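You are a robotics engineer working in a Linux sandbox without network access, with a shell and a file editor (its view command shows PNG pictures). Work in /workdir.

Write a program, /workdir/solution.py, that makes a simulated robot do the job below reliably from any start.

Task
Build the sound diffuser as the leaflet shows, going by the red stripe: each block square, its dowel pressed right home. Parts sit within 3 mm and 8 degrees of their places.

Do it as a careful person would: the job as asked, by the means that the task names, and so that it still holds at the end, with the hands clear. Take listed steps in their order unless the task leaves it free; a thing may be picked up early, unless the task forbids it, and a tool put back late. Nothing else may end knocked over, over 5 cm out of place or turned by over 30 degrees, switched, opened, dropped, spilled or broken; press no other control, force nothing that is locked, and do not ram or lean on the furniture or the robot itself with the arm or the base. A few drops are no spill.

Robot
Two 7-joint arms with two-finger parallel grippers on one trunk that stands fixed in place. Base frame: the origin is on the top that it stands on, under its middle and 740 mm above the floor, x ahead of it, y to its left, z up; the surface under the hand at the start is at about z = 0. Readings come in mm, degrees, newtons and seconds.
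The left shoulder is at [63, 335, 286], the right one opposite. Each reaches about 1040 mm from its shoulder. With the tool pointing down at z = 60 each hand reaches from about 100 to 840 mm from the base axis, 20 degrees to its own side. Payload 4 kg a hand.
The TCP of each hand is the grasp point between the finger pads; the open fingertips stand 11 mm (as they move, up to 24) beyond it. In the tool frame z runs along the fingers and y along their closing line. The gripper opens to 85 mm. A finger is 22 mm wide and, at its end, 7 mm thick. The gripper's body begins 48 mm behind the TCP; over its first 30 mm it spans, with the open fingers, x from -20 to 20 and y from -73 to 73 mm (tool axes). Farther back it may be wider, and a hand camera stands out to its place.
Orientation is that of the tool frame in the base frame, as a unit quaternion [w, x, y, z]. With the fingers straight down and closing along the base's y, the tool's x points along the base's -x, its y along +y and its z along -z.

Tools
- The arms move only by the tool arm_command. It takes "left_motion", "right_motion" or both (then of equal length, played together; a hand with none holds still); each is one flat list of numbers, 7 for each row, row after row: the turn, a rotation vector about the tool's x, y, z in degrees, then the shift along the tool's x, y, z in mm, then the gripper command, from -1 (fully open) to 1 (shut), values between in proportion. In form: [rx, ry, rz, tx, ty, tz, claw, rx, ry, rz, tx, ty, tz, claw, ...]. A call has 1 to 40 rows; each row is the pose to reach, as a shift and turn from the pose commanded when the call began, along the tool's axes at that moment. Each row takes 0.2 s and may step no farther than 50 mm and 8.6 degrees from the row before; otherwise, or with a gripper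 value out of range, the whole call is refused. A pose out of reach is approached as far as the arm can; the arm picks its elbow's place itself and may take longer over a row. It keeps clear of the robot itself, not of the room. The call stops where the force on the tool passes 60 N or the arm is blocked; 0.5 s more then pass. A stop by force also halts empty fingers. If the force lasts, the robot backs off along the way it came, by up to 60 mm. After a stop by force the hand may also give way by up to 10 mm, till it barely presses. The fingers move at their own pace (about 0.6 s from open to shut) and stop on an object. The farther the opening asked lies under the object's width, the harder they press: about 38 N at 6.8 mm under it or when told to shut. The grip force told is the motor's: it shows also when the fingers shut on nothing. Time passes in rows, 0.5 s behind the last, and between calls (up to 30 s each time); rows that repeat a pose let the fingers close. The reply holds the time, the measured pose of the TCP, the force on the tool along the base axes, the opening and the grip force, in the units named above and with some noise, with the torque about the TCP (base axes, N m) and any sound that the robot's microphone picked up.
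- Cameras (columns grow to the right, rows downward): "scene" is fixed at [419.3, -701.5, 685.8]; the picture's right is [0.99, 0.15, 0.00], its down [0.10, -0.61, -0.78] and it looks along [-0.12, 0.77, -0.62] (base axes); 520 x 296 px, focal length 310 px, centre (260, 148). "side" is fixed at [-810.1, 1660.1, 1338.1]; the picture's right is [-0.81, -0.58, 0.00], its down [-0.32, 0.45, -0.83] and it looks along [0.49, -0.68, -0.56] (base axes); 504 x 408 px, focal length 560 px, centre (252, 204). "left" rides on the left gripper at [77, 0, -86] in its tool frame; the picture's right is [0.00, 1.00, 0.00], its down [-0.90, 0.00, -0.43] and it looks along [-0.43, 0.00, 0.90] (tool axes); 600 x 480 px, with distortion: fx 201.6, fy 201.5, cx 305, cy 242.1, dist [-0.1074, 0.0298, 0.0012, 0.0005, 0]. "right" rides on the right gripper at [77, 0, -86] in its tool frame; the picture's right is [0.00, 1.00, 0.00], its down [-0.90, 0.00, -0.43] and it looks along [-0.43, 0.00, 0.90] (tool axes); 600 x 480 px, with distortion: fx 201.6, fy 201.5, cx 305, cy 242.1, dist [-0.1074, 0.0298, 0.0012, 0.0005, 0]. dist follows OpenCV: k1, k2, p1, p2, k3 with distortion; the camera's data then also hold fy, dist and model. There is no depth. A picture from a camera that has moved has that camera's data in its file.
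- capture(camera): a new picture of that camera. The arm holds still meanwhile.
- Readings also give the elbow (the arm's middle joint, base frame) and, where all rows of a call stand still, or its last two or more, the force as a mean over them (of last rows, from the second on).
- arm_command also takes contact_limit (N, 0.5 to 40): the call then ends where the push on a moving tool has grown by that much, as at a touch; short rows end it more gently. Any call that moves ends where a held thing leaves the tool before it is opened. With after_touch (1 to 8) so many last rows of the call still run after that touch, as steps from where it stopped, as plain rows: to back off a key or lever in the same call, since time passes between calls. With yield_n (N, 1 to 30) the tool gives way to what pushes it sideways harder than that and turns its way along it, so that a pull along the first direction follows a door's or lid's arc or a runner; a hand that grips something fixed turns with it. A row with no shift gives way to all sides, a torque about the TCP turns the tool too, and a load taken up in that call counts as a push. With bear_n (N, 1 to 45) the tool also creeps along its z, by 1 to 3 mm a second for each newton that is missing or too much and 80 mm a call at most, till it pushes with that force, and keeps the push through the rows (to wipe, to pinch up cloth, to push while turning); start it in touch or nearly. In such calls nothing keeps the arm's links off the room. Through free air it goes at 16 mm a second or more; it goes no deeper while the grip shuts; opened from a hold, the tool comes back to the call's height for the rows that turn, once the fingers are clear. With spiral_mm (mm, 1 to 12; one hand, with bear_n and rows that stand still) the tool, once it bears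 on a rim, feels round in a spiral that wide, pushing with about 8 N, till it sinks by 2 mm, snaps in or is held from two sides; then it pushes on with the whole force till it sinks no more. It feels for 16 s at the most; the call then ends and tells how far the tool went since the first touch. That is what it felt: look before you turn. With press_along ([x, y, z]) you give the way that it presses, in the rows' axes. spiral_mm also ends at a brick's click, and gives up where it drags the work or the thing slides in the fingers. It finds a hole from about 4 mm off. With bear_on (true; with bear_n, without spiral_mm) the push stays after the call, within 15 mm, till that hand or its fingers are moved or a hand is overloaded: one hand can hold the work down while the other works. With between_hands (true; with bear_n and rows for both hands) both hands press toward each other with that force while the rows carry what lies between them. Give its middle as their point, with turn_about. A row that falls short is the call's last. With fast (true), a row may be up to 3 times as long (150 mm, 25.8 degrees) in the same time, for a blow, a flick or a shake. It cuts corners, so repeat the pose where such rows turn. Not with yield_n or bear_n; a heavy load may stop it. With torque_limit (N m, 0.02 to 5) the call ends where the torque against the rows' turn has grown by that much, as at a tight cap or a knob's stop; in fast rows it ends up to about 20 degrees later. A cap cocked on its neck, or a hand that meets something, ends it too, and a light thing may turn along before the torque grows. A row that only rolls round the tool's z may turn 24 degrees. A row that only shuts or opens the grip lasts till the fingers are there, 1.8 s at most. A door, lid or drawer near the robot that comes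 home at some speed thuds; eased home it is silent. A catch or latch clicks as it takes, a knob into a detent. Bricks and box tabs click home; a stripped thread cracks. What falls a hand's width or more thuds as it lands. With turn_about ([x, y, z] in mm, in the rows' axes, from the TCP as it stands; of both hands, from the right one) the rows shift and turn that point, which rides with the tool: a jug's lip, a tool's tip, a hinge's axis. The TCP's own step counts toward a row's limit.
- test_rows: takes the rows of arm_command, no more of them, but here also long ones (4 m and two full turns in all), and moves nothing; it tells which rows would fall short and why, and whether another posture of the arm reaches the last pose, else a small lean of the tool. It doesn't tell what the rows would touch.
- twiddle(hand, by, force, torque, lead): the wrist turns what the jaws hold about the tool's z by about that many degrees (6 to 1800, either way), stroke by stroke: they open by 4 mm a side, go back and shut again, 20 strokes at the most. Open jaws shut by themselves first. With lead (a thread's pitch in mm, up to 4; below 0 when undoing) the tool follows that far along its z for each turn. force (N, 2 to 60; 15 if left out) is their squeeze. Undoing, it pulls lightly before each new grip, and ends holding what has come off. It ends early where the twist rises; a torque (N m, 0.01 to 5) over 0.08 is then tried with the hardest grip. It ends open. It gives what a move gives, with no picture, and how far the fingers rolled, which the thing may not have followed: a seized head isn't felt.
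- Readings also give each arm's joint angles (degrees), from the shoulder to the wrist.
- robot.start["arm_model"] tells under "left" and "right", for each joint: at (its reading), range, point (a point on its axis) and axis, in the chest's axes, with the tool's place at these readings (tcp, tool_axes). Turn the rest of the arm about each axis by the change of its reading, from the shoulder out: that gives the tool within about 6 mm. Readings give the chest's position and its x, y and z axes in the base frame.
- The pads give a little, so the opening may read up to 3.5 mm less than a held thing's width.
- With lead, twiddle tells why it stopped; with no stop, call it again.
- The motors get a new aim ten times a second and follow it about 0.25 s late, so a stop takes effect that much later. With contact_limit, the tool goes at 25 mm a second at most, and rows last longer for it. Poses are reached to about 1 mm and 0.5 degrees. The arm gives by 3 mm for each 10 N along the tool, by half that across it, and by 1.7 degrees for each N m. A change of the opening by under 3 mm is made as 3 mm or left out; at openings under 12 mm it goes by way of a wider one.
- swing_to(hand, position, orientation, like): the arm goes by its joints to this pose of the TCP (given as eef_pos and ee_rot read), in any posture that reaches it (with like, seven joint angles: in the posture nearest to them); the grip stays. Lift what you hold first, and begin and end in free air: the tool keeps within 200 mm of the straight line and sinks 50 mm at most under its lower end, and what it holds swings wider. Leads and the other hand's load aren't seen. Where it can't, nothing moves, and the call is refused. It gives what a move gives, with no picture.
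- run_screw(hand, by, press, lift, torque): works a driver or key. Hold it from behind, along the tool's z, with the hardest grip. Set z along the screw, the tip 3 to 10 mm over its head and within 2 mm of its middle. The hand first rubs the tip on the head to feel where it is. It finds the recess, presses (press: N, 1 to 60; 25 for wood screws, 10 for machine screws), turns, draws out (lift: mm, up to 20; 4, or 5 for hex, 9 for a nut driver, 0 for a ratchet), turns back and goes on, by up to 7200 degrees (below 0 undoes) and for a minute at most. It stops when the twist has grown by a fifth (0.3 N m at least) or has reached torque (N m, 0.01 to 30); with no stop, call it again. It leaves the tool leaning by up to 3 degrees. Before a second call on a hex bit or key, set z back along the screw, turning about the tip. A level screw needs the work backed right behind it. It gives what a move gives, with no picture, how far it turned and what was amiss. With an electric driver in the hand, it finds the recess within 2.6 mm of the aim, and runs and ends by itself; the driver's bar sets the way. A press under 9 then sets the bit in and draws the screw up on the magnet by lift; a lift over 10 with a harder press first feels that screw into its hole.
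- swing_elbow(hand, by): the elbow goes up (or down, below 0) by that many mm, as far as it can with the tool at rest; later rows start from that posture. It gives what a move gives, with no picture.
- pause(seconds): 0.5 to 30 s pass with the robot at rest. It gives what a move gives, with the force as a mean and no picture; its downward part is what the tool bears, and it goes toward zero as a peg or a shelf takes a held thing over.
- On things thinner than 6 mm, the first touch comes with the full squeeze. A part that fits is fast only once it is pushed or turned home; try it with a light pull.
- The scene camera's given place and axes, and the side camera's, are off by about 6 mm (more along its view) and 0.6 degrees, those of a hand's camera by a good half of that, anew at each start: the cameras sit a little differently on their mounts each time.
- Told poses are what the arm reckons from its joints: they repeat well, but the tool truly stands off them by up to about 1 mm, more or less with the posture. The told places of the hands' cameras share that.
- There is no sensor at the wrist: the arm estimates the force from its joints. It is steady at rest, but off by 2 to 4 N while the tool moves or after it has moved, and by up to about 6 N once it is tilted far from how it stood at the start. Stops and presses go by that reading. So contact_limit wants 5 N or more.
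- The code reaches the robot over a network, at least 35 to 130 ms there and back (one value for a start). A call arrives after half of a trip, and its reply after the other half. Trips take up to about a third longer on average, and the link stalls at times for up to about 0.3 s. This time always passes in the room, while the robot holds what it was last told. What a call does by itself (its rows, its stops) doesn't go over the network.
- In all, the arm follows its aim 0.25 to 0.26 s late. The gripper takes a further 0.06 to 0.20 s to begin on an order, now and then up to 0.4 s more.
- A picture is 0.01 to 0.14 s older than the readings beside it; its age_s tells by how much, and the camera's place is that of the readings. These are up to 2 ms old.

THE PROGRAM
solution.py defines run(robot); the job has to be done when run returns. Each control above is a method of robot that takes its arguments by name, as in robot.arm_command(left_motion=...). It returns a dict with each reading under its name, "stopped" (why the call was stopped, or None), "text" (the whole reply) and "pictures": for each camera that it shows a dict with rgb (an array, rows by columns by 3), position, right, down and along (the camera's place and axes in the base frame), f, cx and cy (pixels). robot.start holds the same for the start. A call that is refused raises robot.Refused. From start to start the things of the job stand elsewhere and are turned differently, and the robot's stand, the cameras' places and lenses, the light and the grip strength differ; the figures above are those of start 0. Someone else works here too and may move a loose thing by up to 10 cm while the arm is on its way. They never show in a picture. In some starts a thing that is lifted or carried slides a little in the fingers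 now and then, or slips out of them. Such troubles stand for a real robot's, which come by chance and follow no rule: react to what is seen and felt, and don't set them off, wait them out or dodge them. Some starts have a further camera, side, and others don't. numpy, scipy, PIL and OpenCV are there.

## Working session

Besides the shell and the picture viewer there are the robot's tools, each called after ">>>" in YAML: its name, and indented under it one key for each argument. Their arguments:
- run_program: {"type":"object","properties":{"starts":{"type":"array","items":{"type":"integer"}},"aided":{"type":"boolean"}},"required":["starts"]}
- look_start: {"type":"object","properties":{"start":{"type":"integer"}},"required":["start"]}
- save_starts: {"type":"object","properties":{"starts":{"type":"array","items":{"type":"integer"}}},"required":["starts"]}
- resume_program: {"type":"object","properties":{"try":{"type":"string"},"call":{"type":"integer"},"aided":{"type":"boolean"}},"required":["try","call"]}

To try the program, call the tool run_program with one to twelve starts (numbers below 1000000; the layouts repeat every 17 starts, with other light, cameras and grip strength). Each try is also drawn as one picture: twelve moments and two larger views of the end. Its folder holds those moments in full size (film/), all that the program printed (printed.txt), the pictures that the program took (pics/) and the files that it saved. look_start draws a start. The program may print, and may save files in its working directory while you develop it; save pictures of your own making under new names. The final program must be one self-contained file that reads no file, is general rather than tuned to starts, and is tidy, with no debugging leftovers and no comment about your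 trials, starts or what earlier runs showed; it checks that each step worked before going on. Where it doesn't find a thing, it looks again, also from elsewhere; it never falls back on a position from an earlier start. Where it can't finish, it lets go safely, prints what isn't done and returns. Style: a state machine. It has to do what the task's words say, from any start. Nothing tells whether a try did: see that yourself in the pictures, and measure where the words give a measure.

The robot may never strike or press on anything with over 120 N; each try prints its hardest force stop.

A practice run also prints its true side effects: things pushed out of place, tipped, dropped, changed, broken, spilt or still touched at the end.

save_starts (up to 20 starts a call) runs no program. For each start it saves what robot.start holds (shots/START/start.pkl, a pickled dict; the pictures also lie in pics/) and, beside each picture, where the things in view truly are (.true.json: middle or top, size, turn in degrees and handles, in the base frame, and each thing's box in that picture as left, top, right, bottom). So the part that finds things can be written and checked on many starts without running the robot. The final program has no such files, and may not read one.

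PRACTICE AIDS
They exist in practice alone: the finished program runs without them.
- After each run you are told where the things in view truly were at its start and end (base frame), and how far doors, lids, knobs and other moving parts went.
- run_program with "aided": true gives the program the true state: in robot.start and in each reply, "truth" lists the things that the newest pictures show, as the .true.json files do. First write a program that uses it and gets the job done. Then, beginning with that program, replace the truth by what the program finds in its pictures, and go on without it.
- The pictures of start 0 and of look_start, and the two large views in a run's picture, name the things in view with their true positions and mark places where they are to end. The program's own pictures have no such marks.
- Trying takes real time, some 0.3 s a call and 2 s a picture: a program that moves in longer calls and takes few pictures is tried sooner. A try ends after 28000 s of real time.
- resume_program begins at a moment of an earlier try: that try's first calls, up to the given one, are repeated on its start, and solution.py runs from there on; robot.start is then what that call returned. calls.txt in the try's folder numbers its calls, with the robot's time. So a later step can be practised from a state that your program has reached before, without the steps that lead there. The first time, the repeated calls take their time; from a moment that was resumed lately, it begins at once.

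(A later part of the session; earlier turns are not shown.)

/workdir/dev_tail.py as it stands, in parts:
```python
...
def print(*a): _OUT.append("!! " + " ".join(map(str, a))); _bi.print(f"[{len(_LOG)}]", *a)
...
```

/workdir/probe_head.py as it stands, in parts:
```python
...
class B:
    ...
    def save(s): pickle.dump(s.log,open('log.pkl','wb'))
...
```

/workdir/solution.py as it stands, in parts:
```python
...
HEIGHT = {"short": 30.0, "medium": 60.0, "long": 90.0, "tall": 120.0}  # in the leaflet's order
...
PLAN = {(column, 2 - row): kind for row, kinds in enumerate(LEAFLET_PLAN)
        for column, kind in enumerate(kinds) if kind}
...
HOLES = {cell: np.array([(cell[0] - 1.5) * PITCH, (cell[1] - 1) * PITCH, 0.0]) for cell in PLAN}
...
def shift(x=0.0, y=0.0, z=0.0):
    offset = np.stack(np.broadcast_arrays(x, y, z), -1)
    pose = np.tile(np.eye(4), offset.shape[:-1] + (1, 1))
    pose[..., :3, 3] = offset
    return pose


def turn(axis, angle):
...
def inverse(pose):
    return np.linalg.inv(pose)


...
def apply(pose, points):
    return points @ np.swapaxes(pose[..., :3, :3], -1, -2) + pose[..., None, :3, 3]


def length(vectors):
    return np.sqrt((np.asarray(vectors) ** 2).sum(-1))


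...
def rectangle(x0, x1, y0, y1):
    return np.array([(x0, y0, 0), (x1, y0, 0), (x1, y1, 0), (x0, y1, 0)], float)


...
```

>>> run_program:
  starts: [131,132,133,134,135,136,137,138,139,140,141,142]

```text
start 131: the program ran to its end; ended at 681 s after 328 calls; force stops 0; side effects: none; picture: runs/027_start131/film.png
truly, at the start (base frame, mm): diffuser backing middle [270.0, -35.0, 10.0], turned -91.0 degrees; long block middle [286.0, 211.0, 59.0], turned -100.0 degrees; tall block middle [500.0, 253.0, 20.0], turned 80.0 degrees; short block middle [176.0, 301.0, 28.0], turned 139.0 degrees; medium block middle [213.0, 102.0, 28.0], turned 175.0 degrees; short block middle [186.0, -413.0, 20.0], turned -180.0 degrees; medium block middle [290.0, -280.0, 44.0], turned -90.0 degrees; long block middle [361.0, 147.0, 59.0], turned -100.0 degrees; short block middle [205.0, -230.0, 29.0], turned -90.0 degrees; tall block middle [499.0, -316.0, 20.0], turned 101.0 degrees; long block middle [453.0, -219.0, 42.0], turned 87.0 degrees; diffuser leaflet middle [567.0, -66.0, 133.0], turned -93.0 degrees; block stand middle [290.0, -280.0, 10.0], turned -90.0 degrees; block rack middle [286.0, 211.0, 10.0], turned -100.0 degrees
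truly, at the end (base frame, mm): diffuser backing middle [270.0, -35.0, 10.0], turned -91.0 degrees; long block middle [269.0, -98.0, 59.0], turned -91.0 degrees; tall block middle [228.0, -13.0, 74.0], turned 179.0 degrees; short block middle [229.0, 29.0, 29.0], turned 89.0 degrees; medium block middle [270.0, -56.0, 44.0], turned 89.0 degrees; short block middle [270.0, -14.0, 29.0], turned 89.0 degrees; medium block middle [271.0, 28.0, 44.0], turned -90.0 degrees; long block middle [228.0, -55.0, 59.0], turned -91.0 degrees; short block middle [311.0, -98.0, 29.0], turned -91.0 degrees; tall block middle [311.0, -57.0, 74.0], turned 89.0 degrees; long block middle [312.0, -14.0, 59.0], turned -91.0 degrees; yellow synthesizer lead middle [297.0, 523.0, 10.0]; red synthesizer lead middle [296.0, 465.0, 10.0]; pink synthesizer lead middle [296.0, 581.0, 10.0]; small lead board middle [320.0, 523.0, 4.0], turned -90.0 degrees; yellow mini jack plug middle [419.0, 508.0, 13.0], turned -90.0 degrees
All ten blocks are home.

start 132: the program ran to its end; ended at 692 s after 336 calls; force stops 0; side effects: none; picture: runs/027_start132/film.png
truly, at the start (base frame, mm): diffuser backing middle [303.0, 42.0, 10.0], turned -64.0 degrees; long block middle [273.0, 282.0, 59.0], turned -90.0 degrees; tall block middle [476.0, 350.0, 20.0], turned -89.0 degrees; short block middle [190.0, 382.0, 21.0], turned 154.0 degrees; medium block middle [188.0, 232.0, 44.0], turned -90.0 degrees; short block middle [94.0, -236.0, 22.0], turned -69.0 degrees; medium block middle [290.0, -230.0, 44.0], turned -90.0 degrees; long block middle [469.0, 208.0, 22.0], turned 85.0 degrees; short block middle [220.0, -108.0, 20.0], turned 105.0 degrees; tall block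 middle [375.0, -280.0, 74.0], turned -90.0 degrees; long block middle [375.0, -180.0, 59.0], turned -90.0 degrees; diffuser leaflet middle [565.0, -22.0, 133.0], turned -84.0 degrees; block rack middle [273.0, 282.0, 10.0], turned -90.0 degrees; red mini jack plug middle [419.0, 500.0, 13.0], turned -90.0 degrees; block stand middle [290.0, -230.0, 10.0], turned -90.0 degrees; red mini jack plug middle [419.0, 530.0, 13.0], turned -90.0 degrees
truly, at the end (base frame, mm): diffuser backing middle [302.0, 42.0, 10.0], turned -64.0 degrees; long block middle [331.0, 79.0, 59.0], turned -154.0 degrees; tall block middle [349.0, 41.0, 74.0], turned -64.0 degrees; short block middle [237.0, 80.0, 29.0], turned 116.0 degrees; medium block middle [311.0, 23.0, 44.0], turned -65.0 degrees; short block middle [293.0, 61.0, 29.0], turned 26.0 degrees; medium block middle [275.0, 98.0, 44.0], turned -65.0 degrees; long block middle [273.0, 4.0, 59.0], turned 115.0 degrees; short block middle [367.0, 3.0, 29.0], turned 116.0 degrees; tall block middle [255.0, 43.0, 74.0], turned -64.0 degrees; long block middle [330.0, -15.0, 59.0], turned -64.0 degrees; red synthesizer lead middle [296.0, 515.0, 10.0]; yellow synthesizer lead middle [297.0, 573.0, 10.0]; small lead board middle [320.0, 573.0, 4.0], turned -90.0 degrees; pink synthesizer lead middle [296.0, 631.0, 10.0]; red mini jack plug middle [419.0, 530.0, 13.0], turned -90.0 degrees
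All ten blocks are home.

start 133: the program ran to its end; ended at 588 s after 309 calls; force stops 0; side effects: none; picture: runs/027_start133/film.png
truly, at the start (base frame, mm): diffuser backing middle [320.0, -30.0, 10.0], turned 166.0 degrees; long block middle [290.0, 220.0, 59.0], turned -90.0 degrees; tall block middle [366.0, 410.0, 27.0], turned 17.0 degrees; short block middle [168.0, 322.0, 19.0], turned -44.0 degrees; medium block middle [205.0, 170.0, 44.0], turned -90.0 degrees; short block middle [219.0, -415.0, 22.0], turned 73.0 degrees; medium block middle [282.0, -280.0, 44.0], turned -89.0 degrees; long block middle [375.0, 170.0, 59.0], turned -90.0 degrees; short block middle [196.0, -232.0, 29.0], turned -89.0 degrees; tall block middle [344.0, -452.0, 20.0], turned 177.0 degrees; long block middle [366.0, -229.0, 59.0], turned -89.0 degrees; diffuser leaflet middle [575.0, 85.0, 133.0], turned -89.0 degrees; block stand middle [282.0, -280.0, 10.0], turned -89.0 degrees; block rack middle [290.0, 220.0, 10.0], turned -90.0 degrees
truly, at the end (base frame, mm): diffuser backing middle [320.0, -30.0, 10.0], turned 166.0 degrees; long block middle [331.0, -76.0, 59.0], turned -103.0 degrees; tall block middle [290.0, -66.0, 74.0], turned -104.0 degrees; short block middle [249.0, -56.0, 29.0], turned -13.0 degrees; medium block middle [300.0, -25.0, 44.0], turned -104.0 degrees; short block middle [341.0, -35.0, 29.0], turned 166.0 degrees; medium block middle [381.0, -45.0, 44.0], turned -104.0 degrees; long block middle [259.0, -15.0, 59.0], turned -104.0 degrees; short block middle [392.0, -5.0, 29.0], turned -14.0 degrees; tall block middle [351.0, 6.0, 74.0], turned -104.0 degrees; long block middle [310.0, 16.0,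 59.0], turned -14.0 degrees; yellow synthesizer lead middle [297.0, 523.0, 10.0]; red synthesizer lead middle [294.0, 468.0, 10.0]; pink synthesizer lead middle [296.0, 581.0, 10.0]; small lead board middle [320.0, 523.0, 4.0], turned -90.0 degrees; yellow mini jack plug middle [419.0, 508.0, 13.0], turned -90.0 degrees
All ten blocks are home.

start 134: the program ran to its end; ended at 618 s after 315 calls; force stops 0; side effects: none; picture: runs/027_start134/film.png
truly, at the start (base frame, mm): diffuser backing middle [223.0, -111.0, 10.0], turned -179.0 degrees; long block middle [290.0, 120.0, 59.0], turned -90.0 degrees; tall block middle [303.0, 294.0, 26.0], turned 177.0 degrees; short block middle [63.0, 179.0, 22.0], turned -81.0 degrees; medium block middle [205.0, 70.0, 44.0], turned -90.0 degrees; short block middle [108.0, -432.0, 22.0], turned -76.0 degrees; medium block middle [290.0, -380.0, 44.0], turned -90.0 degrees; long block middle [375.0, 70.0, 59.0], turned -90.0 degrees; short block middle [257.0, -264.0, 19.0], turned -143.0 degrees; tall block middle [343.0, -559.0, 20.0], turned 178.0 degrees; long block middle [375.0, -330.0, 59.0], turned -90.0 degrees; block rack middle [290.0, 120.0, 10.0], turned -90.0 degrees; diffuser leaflet middle [562.0, -178.0, 133.0], turned -96.0 degrees; block stand middle [290.0, -380.0, 10.0], turned -90.0 degrees; red mini jack plug middle [419.0, 350.0, 13.0], turned -91.0 degrees; red synthesizer lead middle [296.0, 366.0, 10.0]
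truly, at the end (base frame, mm): diffuser backing middle [223.0, -110.0, 10.0], turned -179.0 degrees; long block middle [201.0, -68.0, 59.0], turned -89.0 degrees; tall block middle [243.0, -68.0, 74.0], turned 92.0 degrees; short block middle [285.0, -67.0, 29.0], turned -88.0 degrees; medium block middle [286.0, -109.0, 44.0], turned -89.0 degrees; short block middle [161.0, -154.0, 29.0], turned 1.0 degrees; medium block middle [202.0, -111.0, 44.0], turned -89.0 degrees; long block middle [160.0, -112.0, 59.0], turned 1.0 degrees; short block middle [244.0, -110.0, 29.0], turned -178.0 degrees; tall block middle [203.0, -153.0, 74.0], turned 91.0 degrees; long block middle [245.0, -152.0, 59.0], turned -89.0 degrees; pink synthesizer lead middle [296.0, 481.0, 10.0]; yellow synthesizer lead middle [297.0, 423.0, 10.0]; small lead board middle [320.0, 423.0, 4.0], turned -90.0 degrees; pink mini jack plug middle [419.0, 496.0, 13.0], turned -90.0 degrees; block stand middle [290.0, -380.0, 10.0], turned -90.0 degrees
All ten blocks are home.

start 135: the program ran to its end; ended at 718 s after 372 calls; force stops 0; side effects: none; picture: runs/027_start135/film.png
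truly, at the start (base frame, mm): diffuser backing middle [253.0, -91.0, 10.0], turned -15.0 degrees; long block middle [290.0, 120.0, 59.0], turned -90.0 degrees; tall block middle [396.0, 305.0, 29.0], turned -100.0 degrees; short block middle [111.0, 206.0, 22.0], turned -134.0 degrees; medium block middle [205.0, 70.0, 44.0], turned -90.0 degrees; short block middle [126.0, -505.0, 22.0], turned -163.0 degrees; medium block middle [290.0, -380.0, 44.0], turned -90.0 degrees; long block middle [375.0, 70.0, 59.0], turned -90.0 degrees; short block middle [199.0, -263.0, 20.0], turned 169.0 degrees; tall block middle [406.0, -558.0, 20.0], turned -177.0 degrees; long block middle [421.0, -213.0, 20.0], turned -17.0 degrees; block rack middle [290.0, 120.0, 10.0], turned -90.0 degrees; diffuser leaflet middle [570.0, -99.0, 133.0], turned -93.0 degrees; block stand middle [290.0, -380.0, 10.0], turned -90.0 degrees; red synthesizer lead middle [300.0, 367.0, 10.0]; red mini jack plug middle [419.0, 380.0, 13.0], turned -90.0 degrees
truly, at the end (base frame, mm): diffuser backing middle [253.0, -91.0, 10.0], turned -14.0 degrees; long block middle [315.0, -107.0, 59.0], turned -104.0 degrees; tall block middle [284.0, -56.0, 74.0], turned 166.0 degrees; short block middle [325.0, -66.0, 29.0], turned 165.0 degrees; medium block middle [274.0, -96.0, 44.0], turned -104.0 degrees; short block middle [182.0, -116.0, 29.0], turned -105.0 degrees; medium block middle [192.0, -75.0, 44.0], turned -105.0 degrees; long block middle [243.0, -45.0, 59.0], turned -104.0 degrees; short block middle [233.0, -86.0, 29.0], turned -14.0 degrees; tall block middle [223.0, -126.0, 74.0], turned 165.0 degrees; long block middle [263.0, -137.0, 59.0], turned -104.0 degrees; pink synthesizer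 lead middle [296.0, 481.0, 10.0]; yellow synthesizer lead middle [297.0, 423.0, 10.0]; small lead board middle [320.0, 423.0, 4.0], turned -90.0 degrees; pink mini jack plug middle [419.0, 496.0, 13.0], turned -90.0 degrees; block stand middle [290.0, -380.0, 10.0], turned -90.0 degrees
grip: the long block was not caught
All ten blocks are home.

start 136: the program ran to its end; ended at 631 s after 311 calls; force stops 0; side effects: none; picture: runs/027_start136/film.png
truly, at the start (base frame, mm): diffuser backing middle [306.0, 173.0, 10.0], turned -80.0 degrees; long block middle [290.0, 420.0, 59.0], turned -90.0 degrees; tall block middle [375.0, 470.0, 74.0], turned -90.0 degrees; short block middle [124.0, 477.0, 22.0], turned 89.0 degrees; medium block middle [205.0, 370.0, 44.0], turned -90.0 degrees; short block middle [107.0, -109.0, 22.0], turned -110.0 degrees; medium block middle [290.0, -80.0, 44.0], turned -90.0 degrees; long block middle [375.0, 370.0, 59.0], turned -90.0 degrees; short block middle [205.0, -30.0, 29.0], turned -90.0 degrees; tall block middle [484.0, -239.0, 20.0], turned 45.0 degrees; long block middle [490.0, -62.0, 20.0], turned -7.0 degrees; diffuser leaflet middle [560.0, 223.0, 133.0], turned -89.0 degrees; block rack middle [290.0, 420.0, 10.0], turned -90.0 degrees; block stand middle [290.0, -80.0, 10.0], turned -90.0 degrees; red mini jack plug middle [419.0, 650.0, 13.0], turned -90.0 degrees; red mini jack plug middle [419.0, 680.0, 13.0], turned -90.0 degrees
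truly, at the end (base frame, mm): diffuser backing middle [306.0, 172.0, 10.0], turned -81.0 degrees; long block middle [344.0, 201.0, 59.0], turned -81.0 degrees; tall block middle [351.0, 159.0, 74.0], turned -170.0 degrees; short block middle [254.0, 228.0, 29.0], turned 9.0 degrees; medium block middle [296.0, 235.0, 44.0], turned -80.0 degrees; short block middle [303.0, 193.0, 29.0], turned -170.0 degrees; medium block middle [310.0, 152.0, 44.0], turned -81.0 degrees; long block middle [317.0, 111.0, 59.0], turned -81.0 degrees; short block middle [358.0, 117.0, 29.0], turned -81.0 degrees; tall block middle [262.0, 186.0, 74.0], turned -171.0 degrees; long block middle [268.0, 145.0, 59.0], turned 10.0 degrees; block rack middle [290.0, 420.0, 10.0], turned -90.0 degrees; red synthesizer lead middle [296.0, 665.0, 10.0]; red mini jack plug middle [419.0, 650.0, 13.0], turned -90.0 degrees; yellow synthesizer lead middle [297.0, 723.0, 10.0]; red mini jack plug middle [419.0, 680.0, 13.0], turned -90.0 degrees
All ten blocks are home.

start 137: the program ran to its end; ended at 580 s after 292 calls; force stops 0; side effects: none; picture: runs/027_start137/film.png
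truly, at the start (base frame, mm): diffuser backing middle [312.0, -171.0, 10.0], turned 14.0 degrees; long block middle [289.0, 123.0, 59.0], turned -95.0 degrees; tall block middle [379.0, 165.0, 74.0], turned -95.0 degrees; short block middle [57.0, 112.0, 22.0], turned -104.0 degrees; medium block middle [200.0, 81.0, 44.0], turned -95.0 degrees; short block middle [124.0, -487.0, 22.0], turned -13.0 degrees; medium block middle [290.0, -380.0, 44.0], turned -90.0 degrees; long block middle [455.0, 71.0, 40.0], turned 88.0 degrees; short block middle [205.0, -330.0, 29.0], turned -90.0 degrees; tall block middle [497.0, -417.0, 20.0], turned -89.0 degrees; long block middle [375.0, -330.0, 59.0], turned -90.0 degrees; diffuser leaflet middle [566.0, -73.0, 133.0], turned -93.0 degrees; block stand middle [290.0, -380.0, 10.0], turned -90.0 degrees; block rack middle [289.0, 123.0, 10.0], turned -95.0 degrees
truly, at the end (base frame, mm): diffuser backing middle [311.0, -172.0, 10.0], turned 14.0 degrees; long block middle [342.0, -208.0, 59.0], turned -166.0 degrees; tall block middle [322.0, -126.0, 74.0], turned -166.0 degrees; short block middle [362.0, -116.0, 29.0], turned -166.0 degrees; medium block middle [331.0, -167.0, 44.0], turned -76.0 degrees; short block middle [291.0, -177.0, 29.0], turned 104.0 degrees; medium block middle [250.0, -188.0, 44.0], turned -76.0 degrees; long block middle [280.0, -136.0, 59.0], turned 14.0 degrees; short block middle [260.0, -229.0, 29.0], turned -76.0 degrees; tall block middle [301.0, -218.0, 74.0], turned -76.0 degrees; long block middle [373.0, -157.0, 59.0], turned -76.0 degrees; pink synthesizer lead middle [296.0, 481.0, 10.0]; yellow synthesizer lead middle [297.0, 423.0, 10.0]; small lead board middle [320.0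, 423.0, 4.0], turned -90.0 degrees; pink mini jack plug middle [419.0, 496.0, 13.0], turned -90.0 degrees; block stand middle [290.0, -380.0, 10.0], turned -90.0 degrees
All ten blocks are home.

start 138: the program ran to its end; ended at 918 s after 416 calls; force stops 0; side effects: none; picture: runs/027_start138/film.png
truly, at the start (base frame, mm): diffuser backing middle [292.0, -121.0, 10.0], turned -110.0 degrees; long block middle [290.0, 120.0, 59.0], turned -90.0 degrees; tall block middle [374.0, 309.0, 26.0], turned -88.0 degrees; short block middle [107.0, 192.0, 22.0], turned -141.0 degrees; medium block middle [205.0, 70.0, 44.0], turned -90.0 degrees; short block middle [110.0, -468.0, 22.0], turned 30.0 degrees; medium block middle [290.0, -380.0, 44.0], turned -90.0 degrees; long block middle [492.0, 109.0, 20.0], turned 103.0 degrees; short block middle [208.0, -248.0, 20.0], turned 177.0 degrees; tall block middle [375.0, -430.0, 74.0], turned -90.0 degrees; long block middle [461.0, -304.0, 40.0], turned 178.0 degrees; diffuser leaflet middle [576.0, -162.0, 133.0], turned -89.0 degrees; block stand middle [290.0, -380.0, 10.0], turned -90.0 degrees; block rack middle [290.0, 120.0, 10.0], turned -90.0 degrees
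truly, at the end (base frame, mm): diffuser backing middle [293.0, -123.0, 10.0], turned -109.0 degrees; long block middle [246.0, -129.0, 59.0], turned -110.0 degrees; tall block middle [260.0, -89.0, 74.0], turned 71.0 degrees; short block middle [274.0, -49.0, 29.0], turned 160.0 degrees; medium block middle [286.0, -142.0, 44.0], turned -19.0 degrees; short block middle [300.0, -103.0, 29.0], turned 71.0 degrees; medium block middle [314.0, -63.0, 44.0], turned -19.0 degrees; long block middle [339.0, -117.0, 59.0], turned -19.0 degrees; short block middle [311.0, -196.0, 29.0], turned 70.0 degrees; tall block middle [325.0, -156.0, 74.0], turned -19.0 degrees; long block middle [272.0, -182.0, 59.0], turned -19.0 degrees; pink synthesizer lead middle [296.0, 481.0, 10.0]; yellow synthesizer lead middle [297.0, 423.0, 10.0]; small lead board middle [320.0, 423.0, 4.0], turned -90.0 degrees; pink mini jack plug middle [419.0, 496.0, 13.0], turned -90.0 degrees; block stand middle [290.0, -380.0, 10.0], turned -90.0 degrees
grip: the medium block has slipped out of the fingers
carry: the medium block has slipped out of the fingers
All ten blocks are home.

start 139: the program ran to its end; ended at 783 s after 377 calls; force stops 0; side effects: none; picture: runs/027_start139/film.png
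truly, at the start (base frame, mm): diffuser backing middle [314.0, -132.0, 10.0], turned -111.0 degrees; long block middle [290.0, 120.0, 59.0], turned -90.0 degrees; tall block middle [492.0, 246.0, 20.0], turned 119.0 degrees; short block middle [139.0, 190.0, 20.0], turned -112.0 degrees; medium block middle [205.0, 70.0, 44.0], turned -90.0 degrees; short block middle [90.0, -453.0, 22.0], turned -17.0 degrees; medium block middle [299.0, -384.0, 44.0], turned -83.0 degrees; long block middle [375.0, 70.0, 59.0], turned -90.0 degrees; short block middle [209.0, -344.0, 29.0], turned -83.0 degrees; tall block middle [389.0, -424.0, 74.0], turned -83.0 degrees; long block middle [378.0, -324.0, 59.0], turned -83.0 degrees; diffuser leaflet middle [557.0, -134.0, 133.0], turned -89.0 degrees; block stand middle [299.0, -384.0, 10.0], turned -83.0 degrees; block rack middle [290.0, 120.0, 10.0], turned -90.0 degrees
truly, at the end (base frame, mm): diffuser backing middle [314.0, -132.0, 10.0], turned -111.0 degrees; long block middle [267.0, -136.0, 59.0], turned -111.0 degrees; tall block middle [346.0, -167.0, 74.0], turned 69.0 degrees; short block middle [322.0, -112.0, 29.0], turned 69.0 degrees; medium block middle [337.0, -73.0, 44.0], turned -111.0 degrees; short block middle [297.0, -58.0, 29.0], turned 69.0 degrees; medium block middle [307.0, -151.0, 44.0], turned -21.0 degrees; long block middle [361.0, -127.0, 59.0], turned -111.0 degrees; short block middle [331.0, -206.0, 29.0], turned -111.0 degrees; tall block middle [283.0, -97.0, 74.0], turned -21.0 degrees; long block middle [291.0, -191.0, 59.0], turned -21.0 degrees; pink synthesizer lead middle [296.0, 481.0, 10.0]; yellow synthesizer lead middle [297.0, 423.0, 10.0]; small lead board middle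 [320.0, 423.0, 4.0], turned -90.0 degrees; pink mini jack plug middle [419.0, 496.0, 13.0], turned -90.0 degrees; block stand middle [299.0, -384.0, 10.0], turned -83.0 degrees
carry: the short block has slipped out of the fingers
All ten blocks are home.

start 140: the program ran to its end; ended at 636 s after 302 calls; force stops 0; side effects: none; picture: runs/027_start140/film.png
truly, at the start (base frame, mm): diffuser backing middle [302.0, -81.0, 10.0], turned -57.0 degrees; long block middle [290.0, 170.0, 59.0], turned -90.0 degrees; tall block middle [291.0, 335.0, 25.0], turned 92.0 degrees; short block middle [94.0, 221.0, 22.0], turned -164.0 degrees; medium block middle [205.0, 120.0, 44.0], turned -90.0 degrees; short block middle [158.0, -385.0, 21.0], turned 42.0 degrees; medium block middle [289.0, -331.0, 44.0], turned -86.0 degrees; long block middle [477.0, 198.0, 20.0], turned -45.0 degrees; short block middle [201.0, -287.0, 29.0], turned -86.0 degrees; tall block middle [492.0, -387.0, 20.0], turned 92.0 degrees; long block middle [370.0, -275.0, 59.0], turned -86.0 degrees; diffuser leaflet middle [574.0, -66.0, 133.0], turned -90.0 degrees; block stand middle [289.0, -331.0, 10.0], turned -86.0 degrees; block rack middle [290.0, 170.0, 10.0], turned -90.0 degrees
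truly, at the end (base frame, mm): diffuser backing middle [303.0, -81.0, 10.0], turned -57.0 degrees; long block middle [337.0, -133.0, 59.0], turned -146.0 degrees; tall block middle [256.0, -87.0, 74.0], turned 33.0 degrees; short block middle [372.0, -110.0, 29.0], turned 124.0 degrees; medium block middle [314.0, -98.0, 44.0], turned -146.0 degrees; short block middle [291.0, -63.0, 29.0], turned 34.0 degrees; medium block middle [268.0, -28.0, 44.0], turned -57.0 degrees; long block middle [326.0, -40.0, 59.0], turned -147.0 degrees; short block middle [233.0, -51.0, 29.0], turned -57.0 degrees; tall block middle [349.0, -74.0, 74.0], turned -147.0 degrees; long block middle [279.0, -121.0, 59.0], turned -57.0 degrees; pink synthesizer lead middle [296.0, 531.0, 10.0]; yellow synthesizer lead middle [297.0, 473.0, 10.0]; small lead board middle [320.0, 473.0, 4.0], turned -90.0 degrees; red synthesizer lead middle [296.0, 415.0, 10.0]; pink mini jack plug middle [419.0, 516.0, 13.0], turned -90.0 degrees
All ten blocks are home.

start 141: the program ran to its end; ended at 585 s after 294 calls; force stops 0; side effects: none; picture: runs/027_start141/film.png
truly, at the start (base frame, mm): diffuser backing middle [294.0, 181.0, 10.0], turned 80.0 degrees; long block middle [290.0, 420.0, 59.0], turned -90.0 degrees; tall block middle [375.0, 470.0, 74.0], turned -90.0 degrees; short block middle [85.0, 475.0, 22.0], turned 170.0 degrees; medium block middle [205.0, 370.0, 44.0], turned -90.0 degrees; short block middle [93.0, -112.0, 22.0], turned 13.0 degrees; medium block middle [310.0, -83.0, 44.0], turned -92.0 degrees; long block middle [375.0, 370.0, 59.0], turned -90.0 degrees; short block middle [227.0, -30.0, 29.0], turned -92.0 degrees;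 tall block middle [393.0, -136.0, 74.0], turned -92.0 degrees; long block middle [411.0, 75.0, 20.0], turned -23.0 degrees; block stand middle [310.0, -83.0, 10.0], turned -92.0 degrees; diffuser leaflet middle [560.0, 147.0, 133.0], turned -92.0 degrees; block rack middle [290.0, 420.0, 10.0], turned -90.0 degrees; red mini jack plug middle [419.0, 650.0, 13.0], turned -90.0 degrees; red mini jack plug middle [419.0, 680.0, 13.0], turned -90.0 degrees
truly, at the end (base frame, mm): diffuser backing middle [295.0, 181.0, 10.0], turned 80.0 degrees; long block middle [340.0, 195.0, 59.0], turned -101.0 degrees; tall block middle [257.0, 209.0, 74.0], turned 169.0 degrees; short block middle [264.0, 251.0, 29.0], turned 79.0 degrees; medium block middle [298.0, 202.0, 44.0], turned -100.0 degrees; short block middle [325.0, 112.0, 29.0], turned 80.0 degrees; medium block middle [284.0, 119.0, 44.0], turned -100.0 degrees; long block middle [306.0, 243.0, 59.0], turned -100.0 degrees; short block middle [291.0, 161.0, 29.0], turned -100.0 degrees; tall block middle [332.0, 153.0, 74.0], turned -100.0 degrees; long block middle [249.0, 168.0, 59.0], turned 80.0 degrees; block rack middle [290.0, 420.0, 10.0], turned -90.0 degrees; red synthesizer lead middle [296.0, 665.0, 10.0]; red mini jack plug middle [419.0, 650.0, 13.0], turned -90.0 degrees; yellow synthesizer lead middle [297.0, 723.0, 10.0]; red mini jack plug middle [419.0, 680.0, 13.0], turned -90.0 degrees
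All ten blocks are home.

start 142: the program ran to its end; ended at 570 s after 294 calls; force stops 0; side effects: none; picture: runs/027_start142/film.png
truly, at the start (base frame, mm): diffuser backing middle [254.0, -73.0, 10.0], turned -53.0 degrees; long block middle [290.0, 170.0, 59.0], turned -90.0 degrees; tall block middle [375.0, 220.0, 74.0], turned -90.0 degrees; short block middle [79.0, 163.0, 22.0], turned -22.0 degrees; medium block middle [205.0, 120.0, 44.0], turned -90.0 degrees; short block middle [106.0, -427.0, 22.0], turned 19.0 degrees; medium block middle [290.0, -330.0, 44.0], turned -90.0 degrees; long block middle [375.0, 120.0, 59.0], turned -90.0 degrees; short block middle [205.0, -280.0, 29.0], turned -90.0 degrees; tall block middle [375.0, -380.0, 74.0], turned -90.0 degrees; long block middle [375.0, -280.0, 59.0], turned -90.0 degrees; diffuser leaflet middle [547.0, 20.0, 133.0], turned -89.0 degrees; block stand middle [290.0, -330.0, 10.0], turned -90.0 degrees; block rack middle [290.0, 170.0, 10.0], turned -90.0 degrees
truly, at the end (base frame, mm): diffuser backing middle [255.0, -74.0, 10.0], turned -53.0 degrees; long block middle [292.0, -125.0, 59.0], turned -54.0 degrees; tall block middle [209.0, -83.0, 74.0], turned -144.0 degrees; short block middle [183.0, -49.0, 29.0], turned -53.0 degrees; medium block middle [267.0, -91.0, 44.0], turned -143.0 degrees; short block middle [242.0, -57.0, 29.0], turned 37.0 degrees; medium block middle [217.0, -23.0, 44.0], turned -53.0 degrees; long block middle [276.0, -32.0, 59.0], turned -144.0 degrees; short block middle [326.0, -99.0, 29.0], turned -54.0 degrees; tall block middle [301.0, -66.0, 74.0], turned -54.0 degrees; long block middle [233.0, -116.0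, 59.0], turned -54.0 degrees; pink synthesizer lead middle [296.0, 531.0, 10.0]; yellow synthesizer lead middle [297.0, 473.0, 10.0]; small lead board middle [320.0, 473.0, 4.0], turned -90.0 degrees; red synthesizer lead middle [296.0, 415.0, 10.0]; pink mini jack plug middle [419.0, 516.0, 13.0], turned -90.0 degrees
All ten blocks are home.
```

```bash
cd /workdir && cat > t_027.py <<'E'
from solution import *
K="long tall short medium short medium long short tall long".split()
D={131:"270 -35 -91|269 -98 59 -91|228 -13 74 179|229 29 29 89|270 -56 44 89|270 -14 29 89|271 28 44 -90|228 -55 59 -91|311 -98 29 -91|311 -57 74 89|312 -14 59 -91",
132:"302 42 -64|331 79 59 -154|349 41 74 -64|237 80 29 116|311 23 44 -65|293 61 29 26|275 98 44 -65|273 4 59 115|367 3 29 116|255 43 74 -64|330 -15 59 -64",
133:"320 -30 166|331 -76 59 -103|290 -66 74 -104|249 -56 29 -13|300 -25 44 -104|341 -35 29 166|381 -45 44 -104|259 -15 59 -104|392 -5 29 -14|351 6 74 -104|310 16 59 -14",
134:"223 -110 -179|201 -68 59 -89|243 -68 74 92|285 -67 29 -88|286 -109 44 -89|161 -154 29 1|202 -111 44 -89|160 -112 59 1|244 -110 29 -178|203 -153 74 91|245 -152 59 -89",
135:"253 -91 -14|315 -107 59 -104|284 -56 74 166|325 -66 29 165|274 -96 44 -104|182 -116 29 -105|192 -75 44 -105|243 -45 59 -104|233 -86 29 -14|223 -126 74 165|263 -137 59 -104",
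136:"306 172 -81|344 201 59 -81|351 159 74 -170|254 228 29 9|296 235 44 -80|303 193 29 -170|310 152 44 -81|317 111 59 -81|358 117 29 -81|262 186 74 -171|268 145 59 10",
137:"311 -172 14|342 -208 59 -166|322 -126 74 -166|362 -116 29 -166|331 -167 44 -76|291 -177 29 104|250 -188 44 -76|280 -136 59 14|260 -229 29 -76|301 -218 74 -76|373 -157 59 -76",
138:"293 -123 -109|246 -129 59 -110|260 -89 74 71|274 -49 29 160|286 -142 44 -19|300 -103 29 71|314 -63 44 -19|339 -117 59 -19|311 -196 29 70|325 -156 74 -19|272 -182 59 -19",
139:"314 -132 -111|267 -136 59 -111|346 -167 74 69|322 -112 29 69|337 -73 44 -111|297 -58 29 69|307 -151 44 -21|361 -127 59 -111|331 -206 29 -111|283 -97 74 -21|291 -191 59 -21",
140:"303 -81 -57|337 -133 59 -146|256 -87 74 33|372 -110 29 124|314 -98 44 -146|291 -63 29 34|268 -28 44 -57|326 -40 59 -147|233 -51 29 -57|349 -74 74 -147|279 -121 59 -57",
141:"295 181 80|340 195 59 -101|257 209 74 169|264 251 29 79|298 202 44 -100|325 112 29 80|284 119 44 -100|306 243 59 -100|291 161 29 -100|332 153 74 -100|249 168 59 80",
142:"255 -74 -53|292 -125 59 -54|209 -83 74 -144|183 -49 29 -53|267 -91 44 -143|242 -57 29 37|217 -23 44 -53|276 -32 59 -144|326 -99 29 -54|301 -66 74 -54|233 -116 59 -54"}
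for s,d in D.items():
    b,*r=[list(map(float,x.split())) for x in d.split('|')]
    P=shift(b[0],b[1],20)@turn('z',b[2]);cells=set();E=[]
    for k,x in zip(K,r):
        c=apply(inverse(P),np.array([x[:3]]))[0]
        cell=min((q for q in PLAN if PLAN[q]==k),key=lambda q:length((HOLES[q]-c)[:2]));cells.add(cell)
        e=c-HOLES[cell]-[0,0,HEIGHT[k]/2-6]
        E.append((length(e[:2]),abs(e[2]),abs((x[3]-b[2]+45)%90-45)))
    print(s,len(cells),'cells; worst aside %.1f mm, height %.1f mm, turn %.0f deg'%tuple(np.max(E,0)))
E
python3 t_027.py; cmp solution.py runs/027_start142/solution.py && echo same-as-tested
python3 - <<'E'
import glob,os
from PIL import Image,ImageDraw
W=Image.new('RGB',(1800,1080))
for i,s in enumerate(range(131,143)):
    f=max(glob.glob(f'/workdir/runs/027_start{s}/pics/*.png'),key=lambda f:int(os.path.basename(f).split('_')[0]))
    im=Image.open(f).convert('RGB').resize((450,360),Image.LANCZOS);d=ImageDraw.Draw(im);d.rectangle((0,0,40,13),fill='black');d.text((2,1),str(s),fill='yellow');W.paste(im,(i%4*450,i//4*360))
W.save('/tmp/ends.png')
E
```

```text
131 10 cells; worst aside 0.8 mm, height 0.0 mm, turn 1 deg
132 10 cells; worst aside 0.9 mm, height 0.0 mm, turn 1 deg
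133 10 cells; worst aside 0.9 mm, height 0.0 mm, turn 1 deg
134 10 cells; worst aside 0.9 mm, height 0.0 mm, turn 1 deg
135 10 cells; worst aside 1.2 mm, height 0.0 mm, turn 1 deg
136 10 cells; worst aside 1.7 mm, height 0.0 mm, turn 1 deg
137 10 cells; worst aside 1.0 mm, height 0.0 mm, turn 0 deg
138 10 cells; worst aside 1.2 mm, height 0.0 mm, turn 1 deg
139 10 cells; worst aside 0.8 mm, height 0.0 mm, turn 0 deg
140 10 cells; worst aside 1.9 mm, height 0.0 mm, turn 1 deg
141 10 cells; worst aside 1.1 mm, height 0.0 mm, turn 1 deg
142 10 cells; worst aside 1.1 mm, height 0.0 mm, turn 1 deg
same-as-tested
```

View /tmp/ends.png

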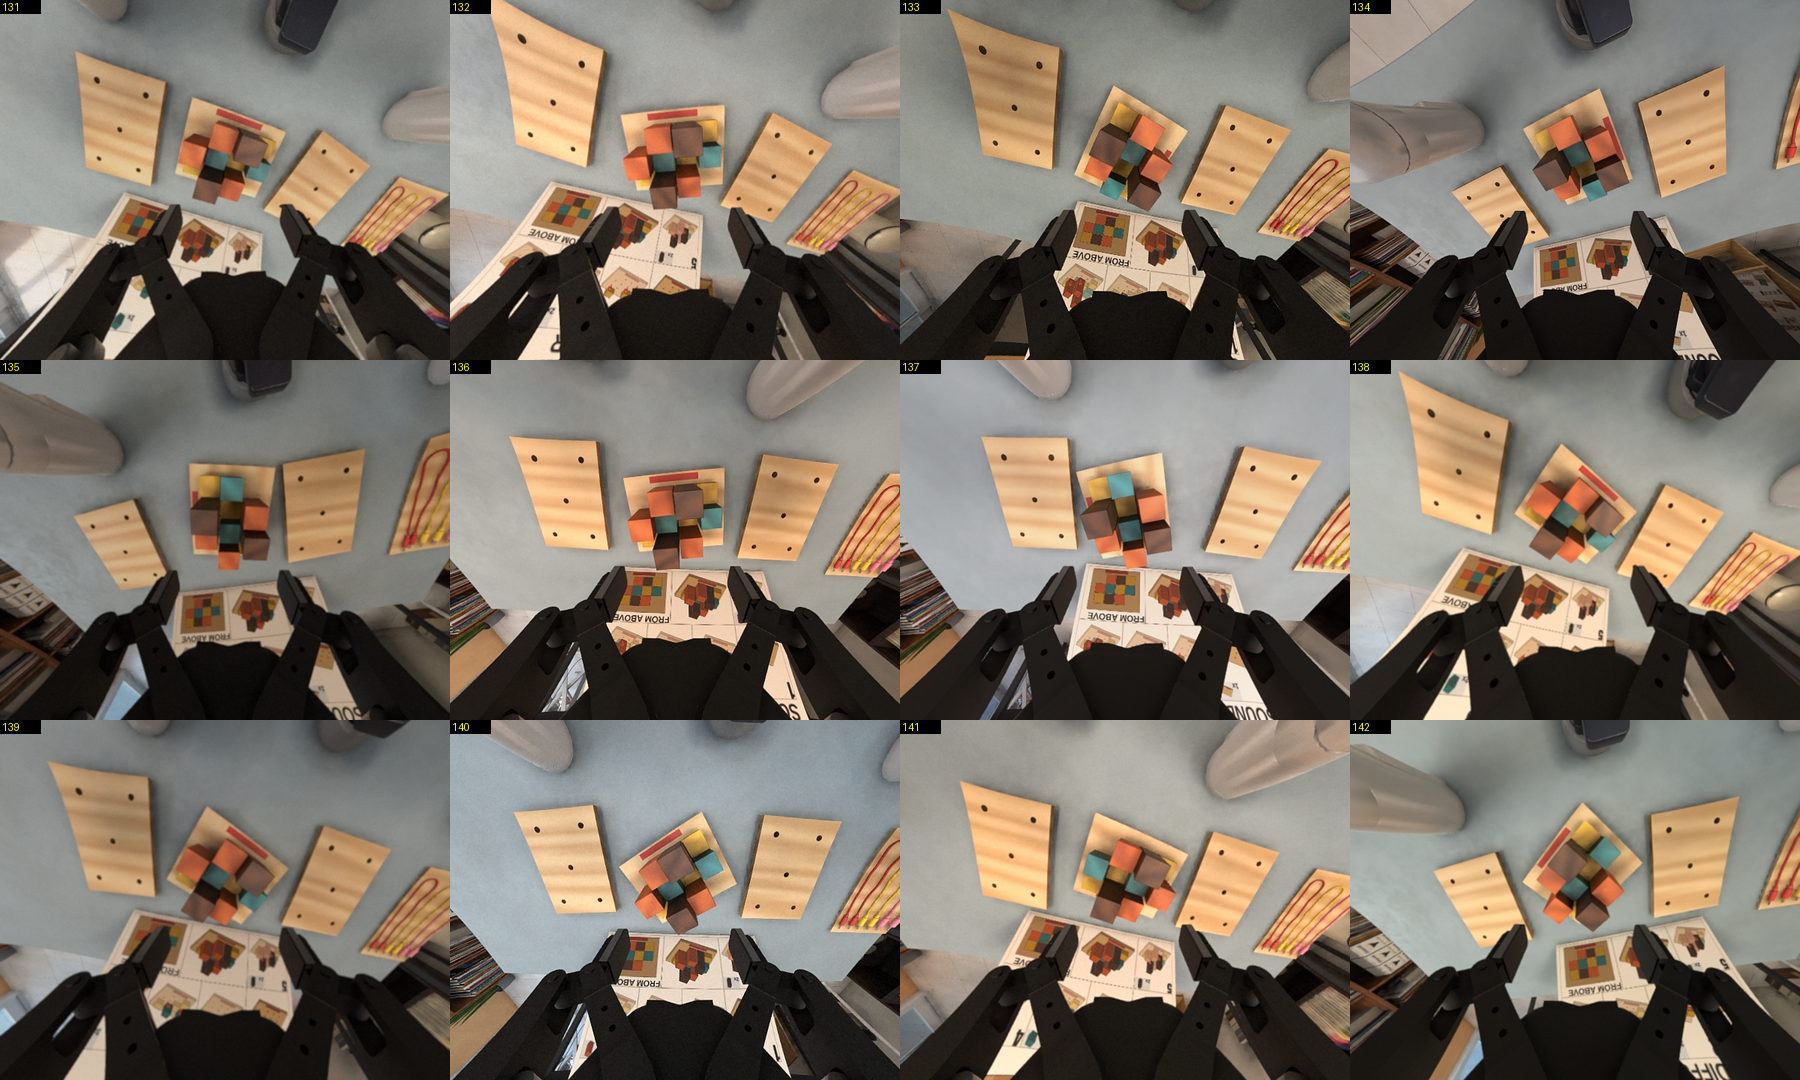

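View /workdir/runs/027_start138/film.png

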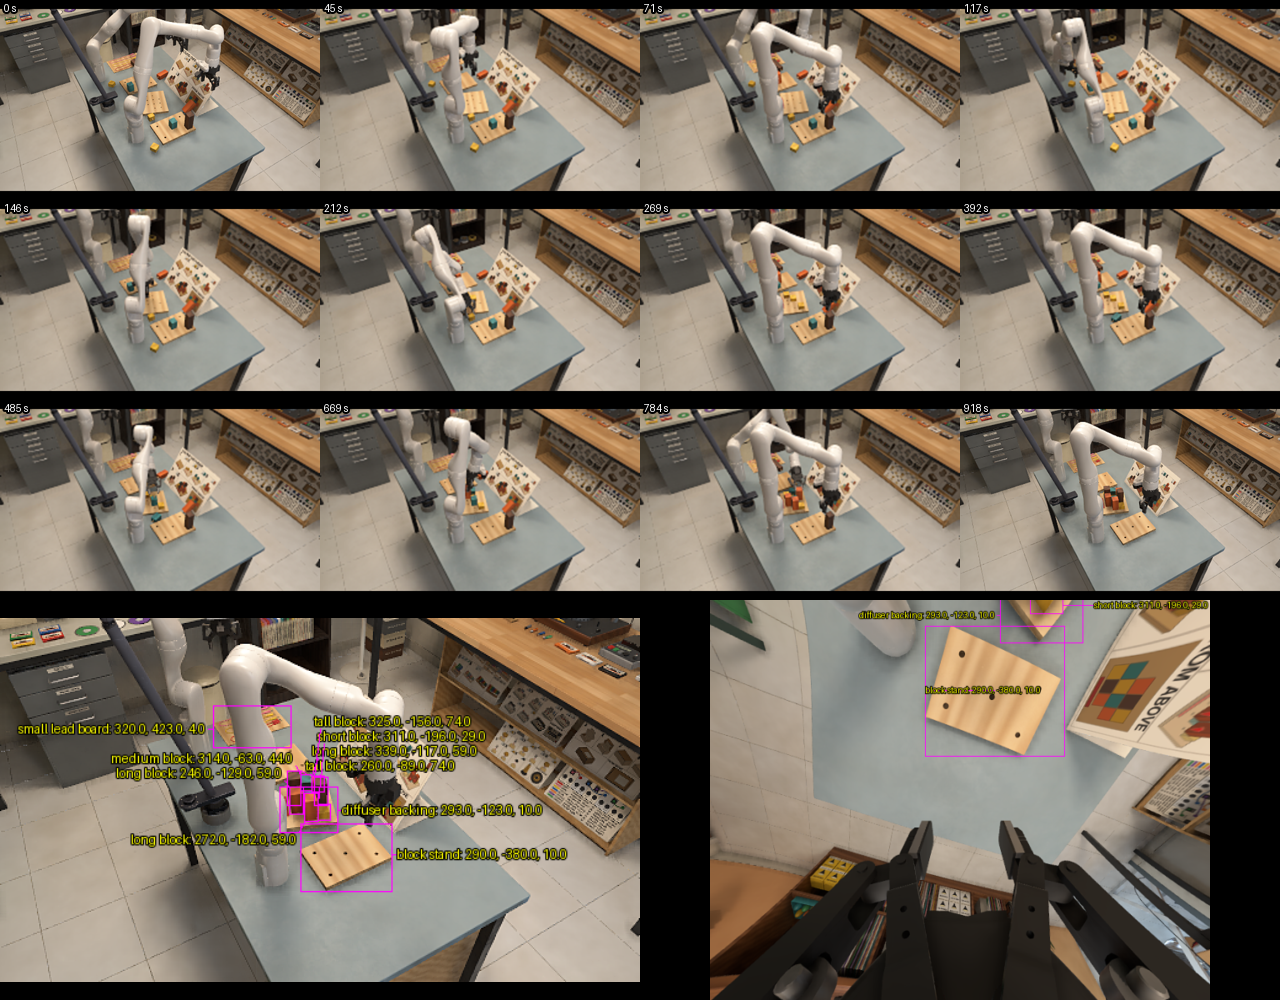

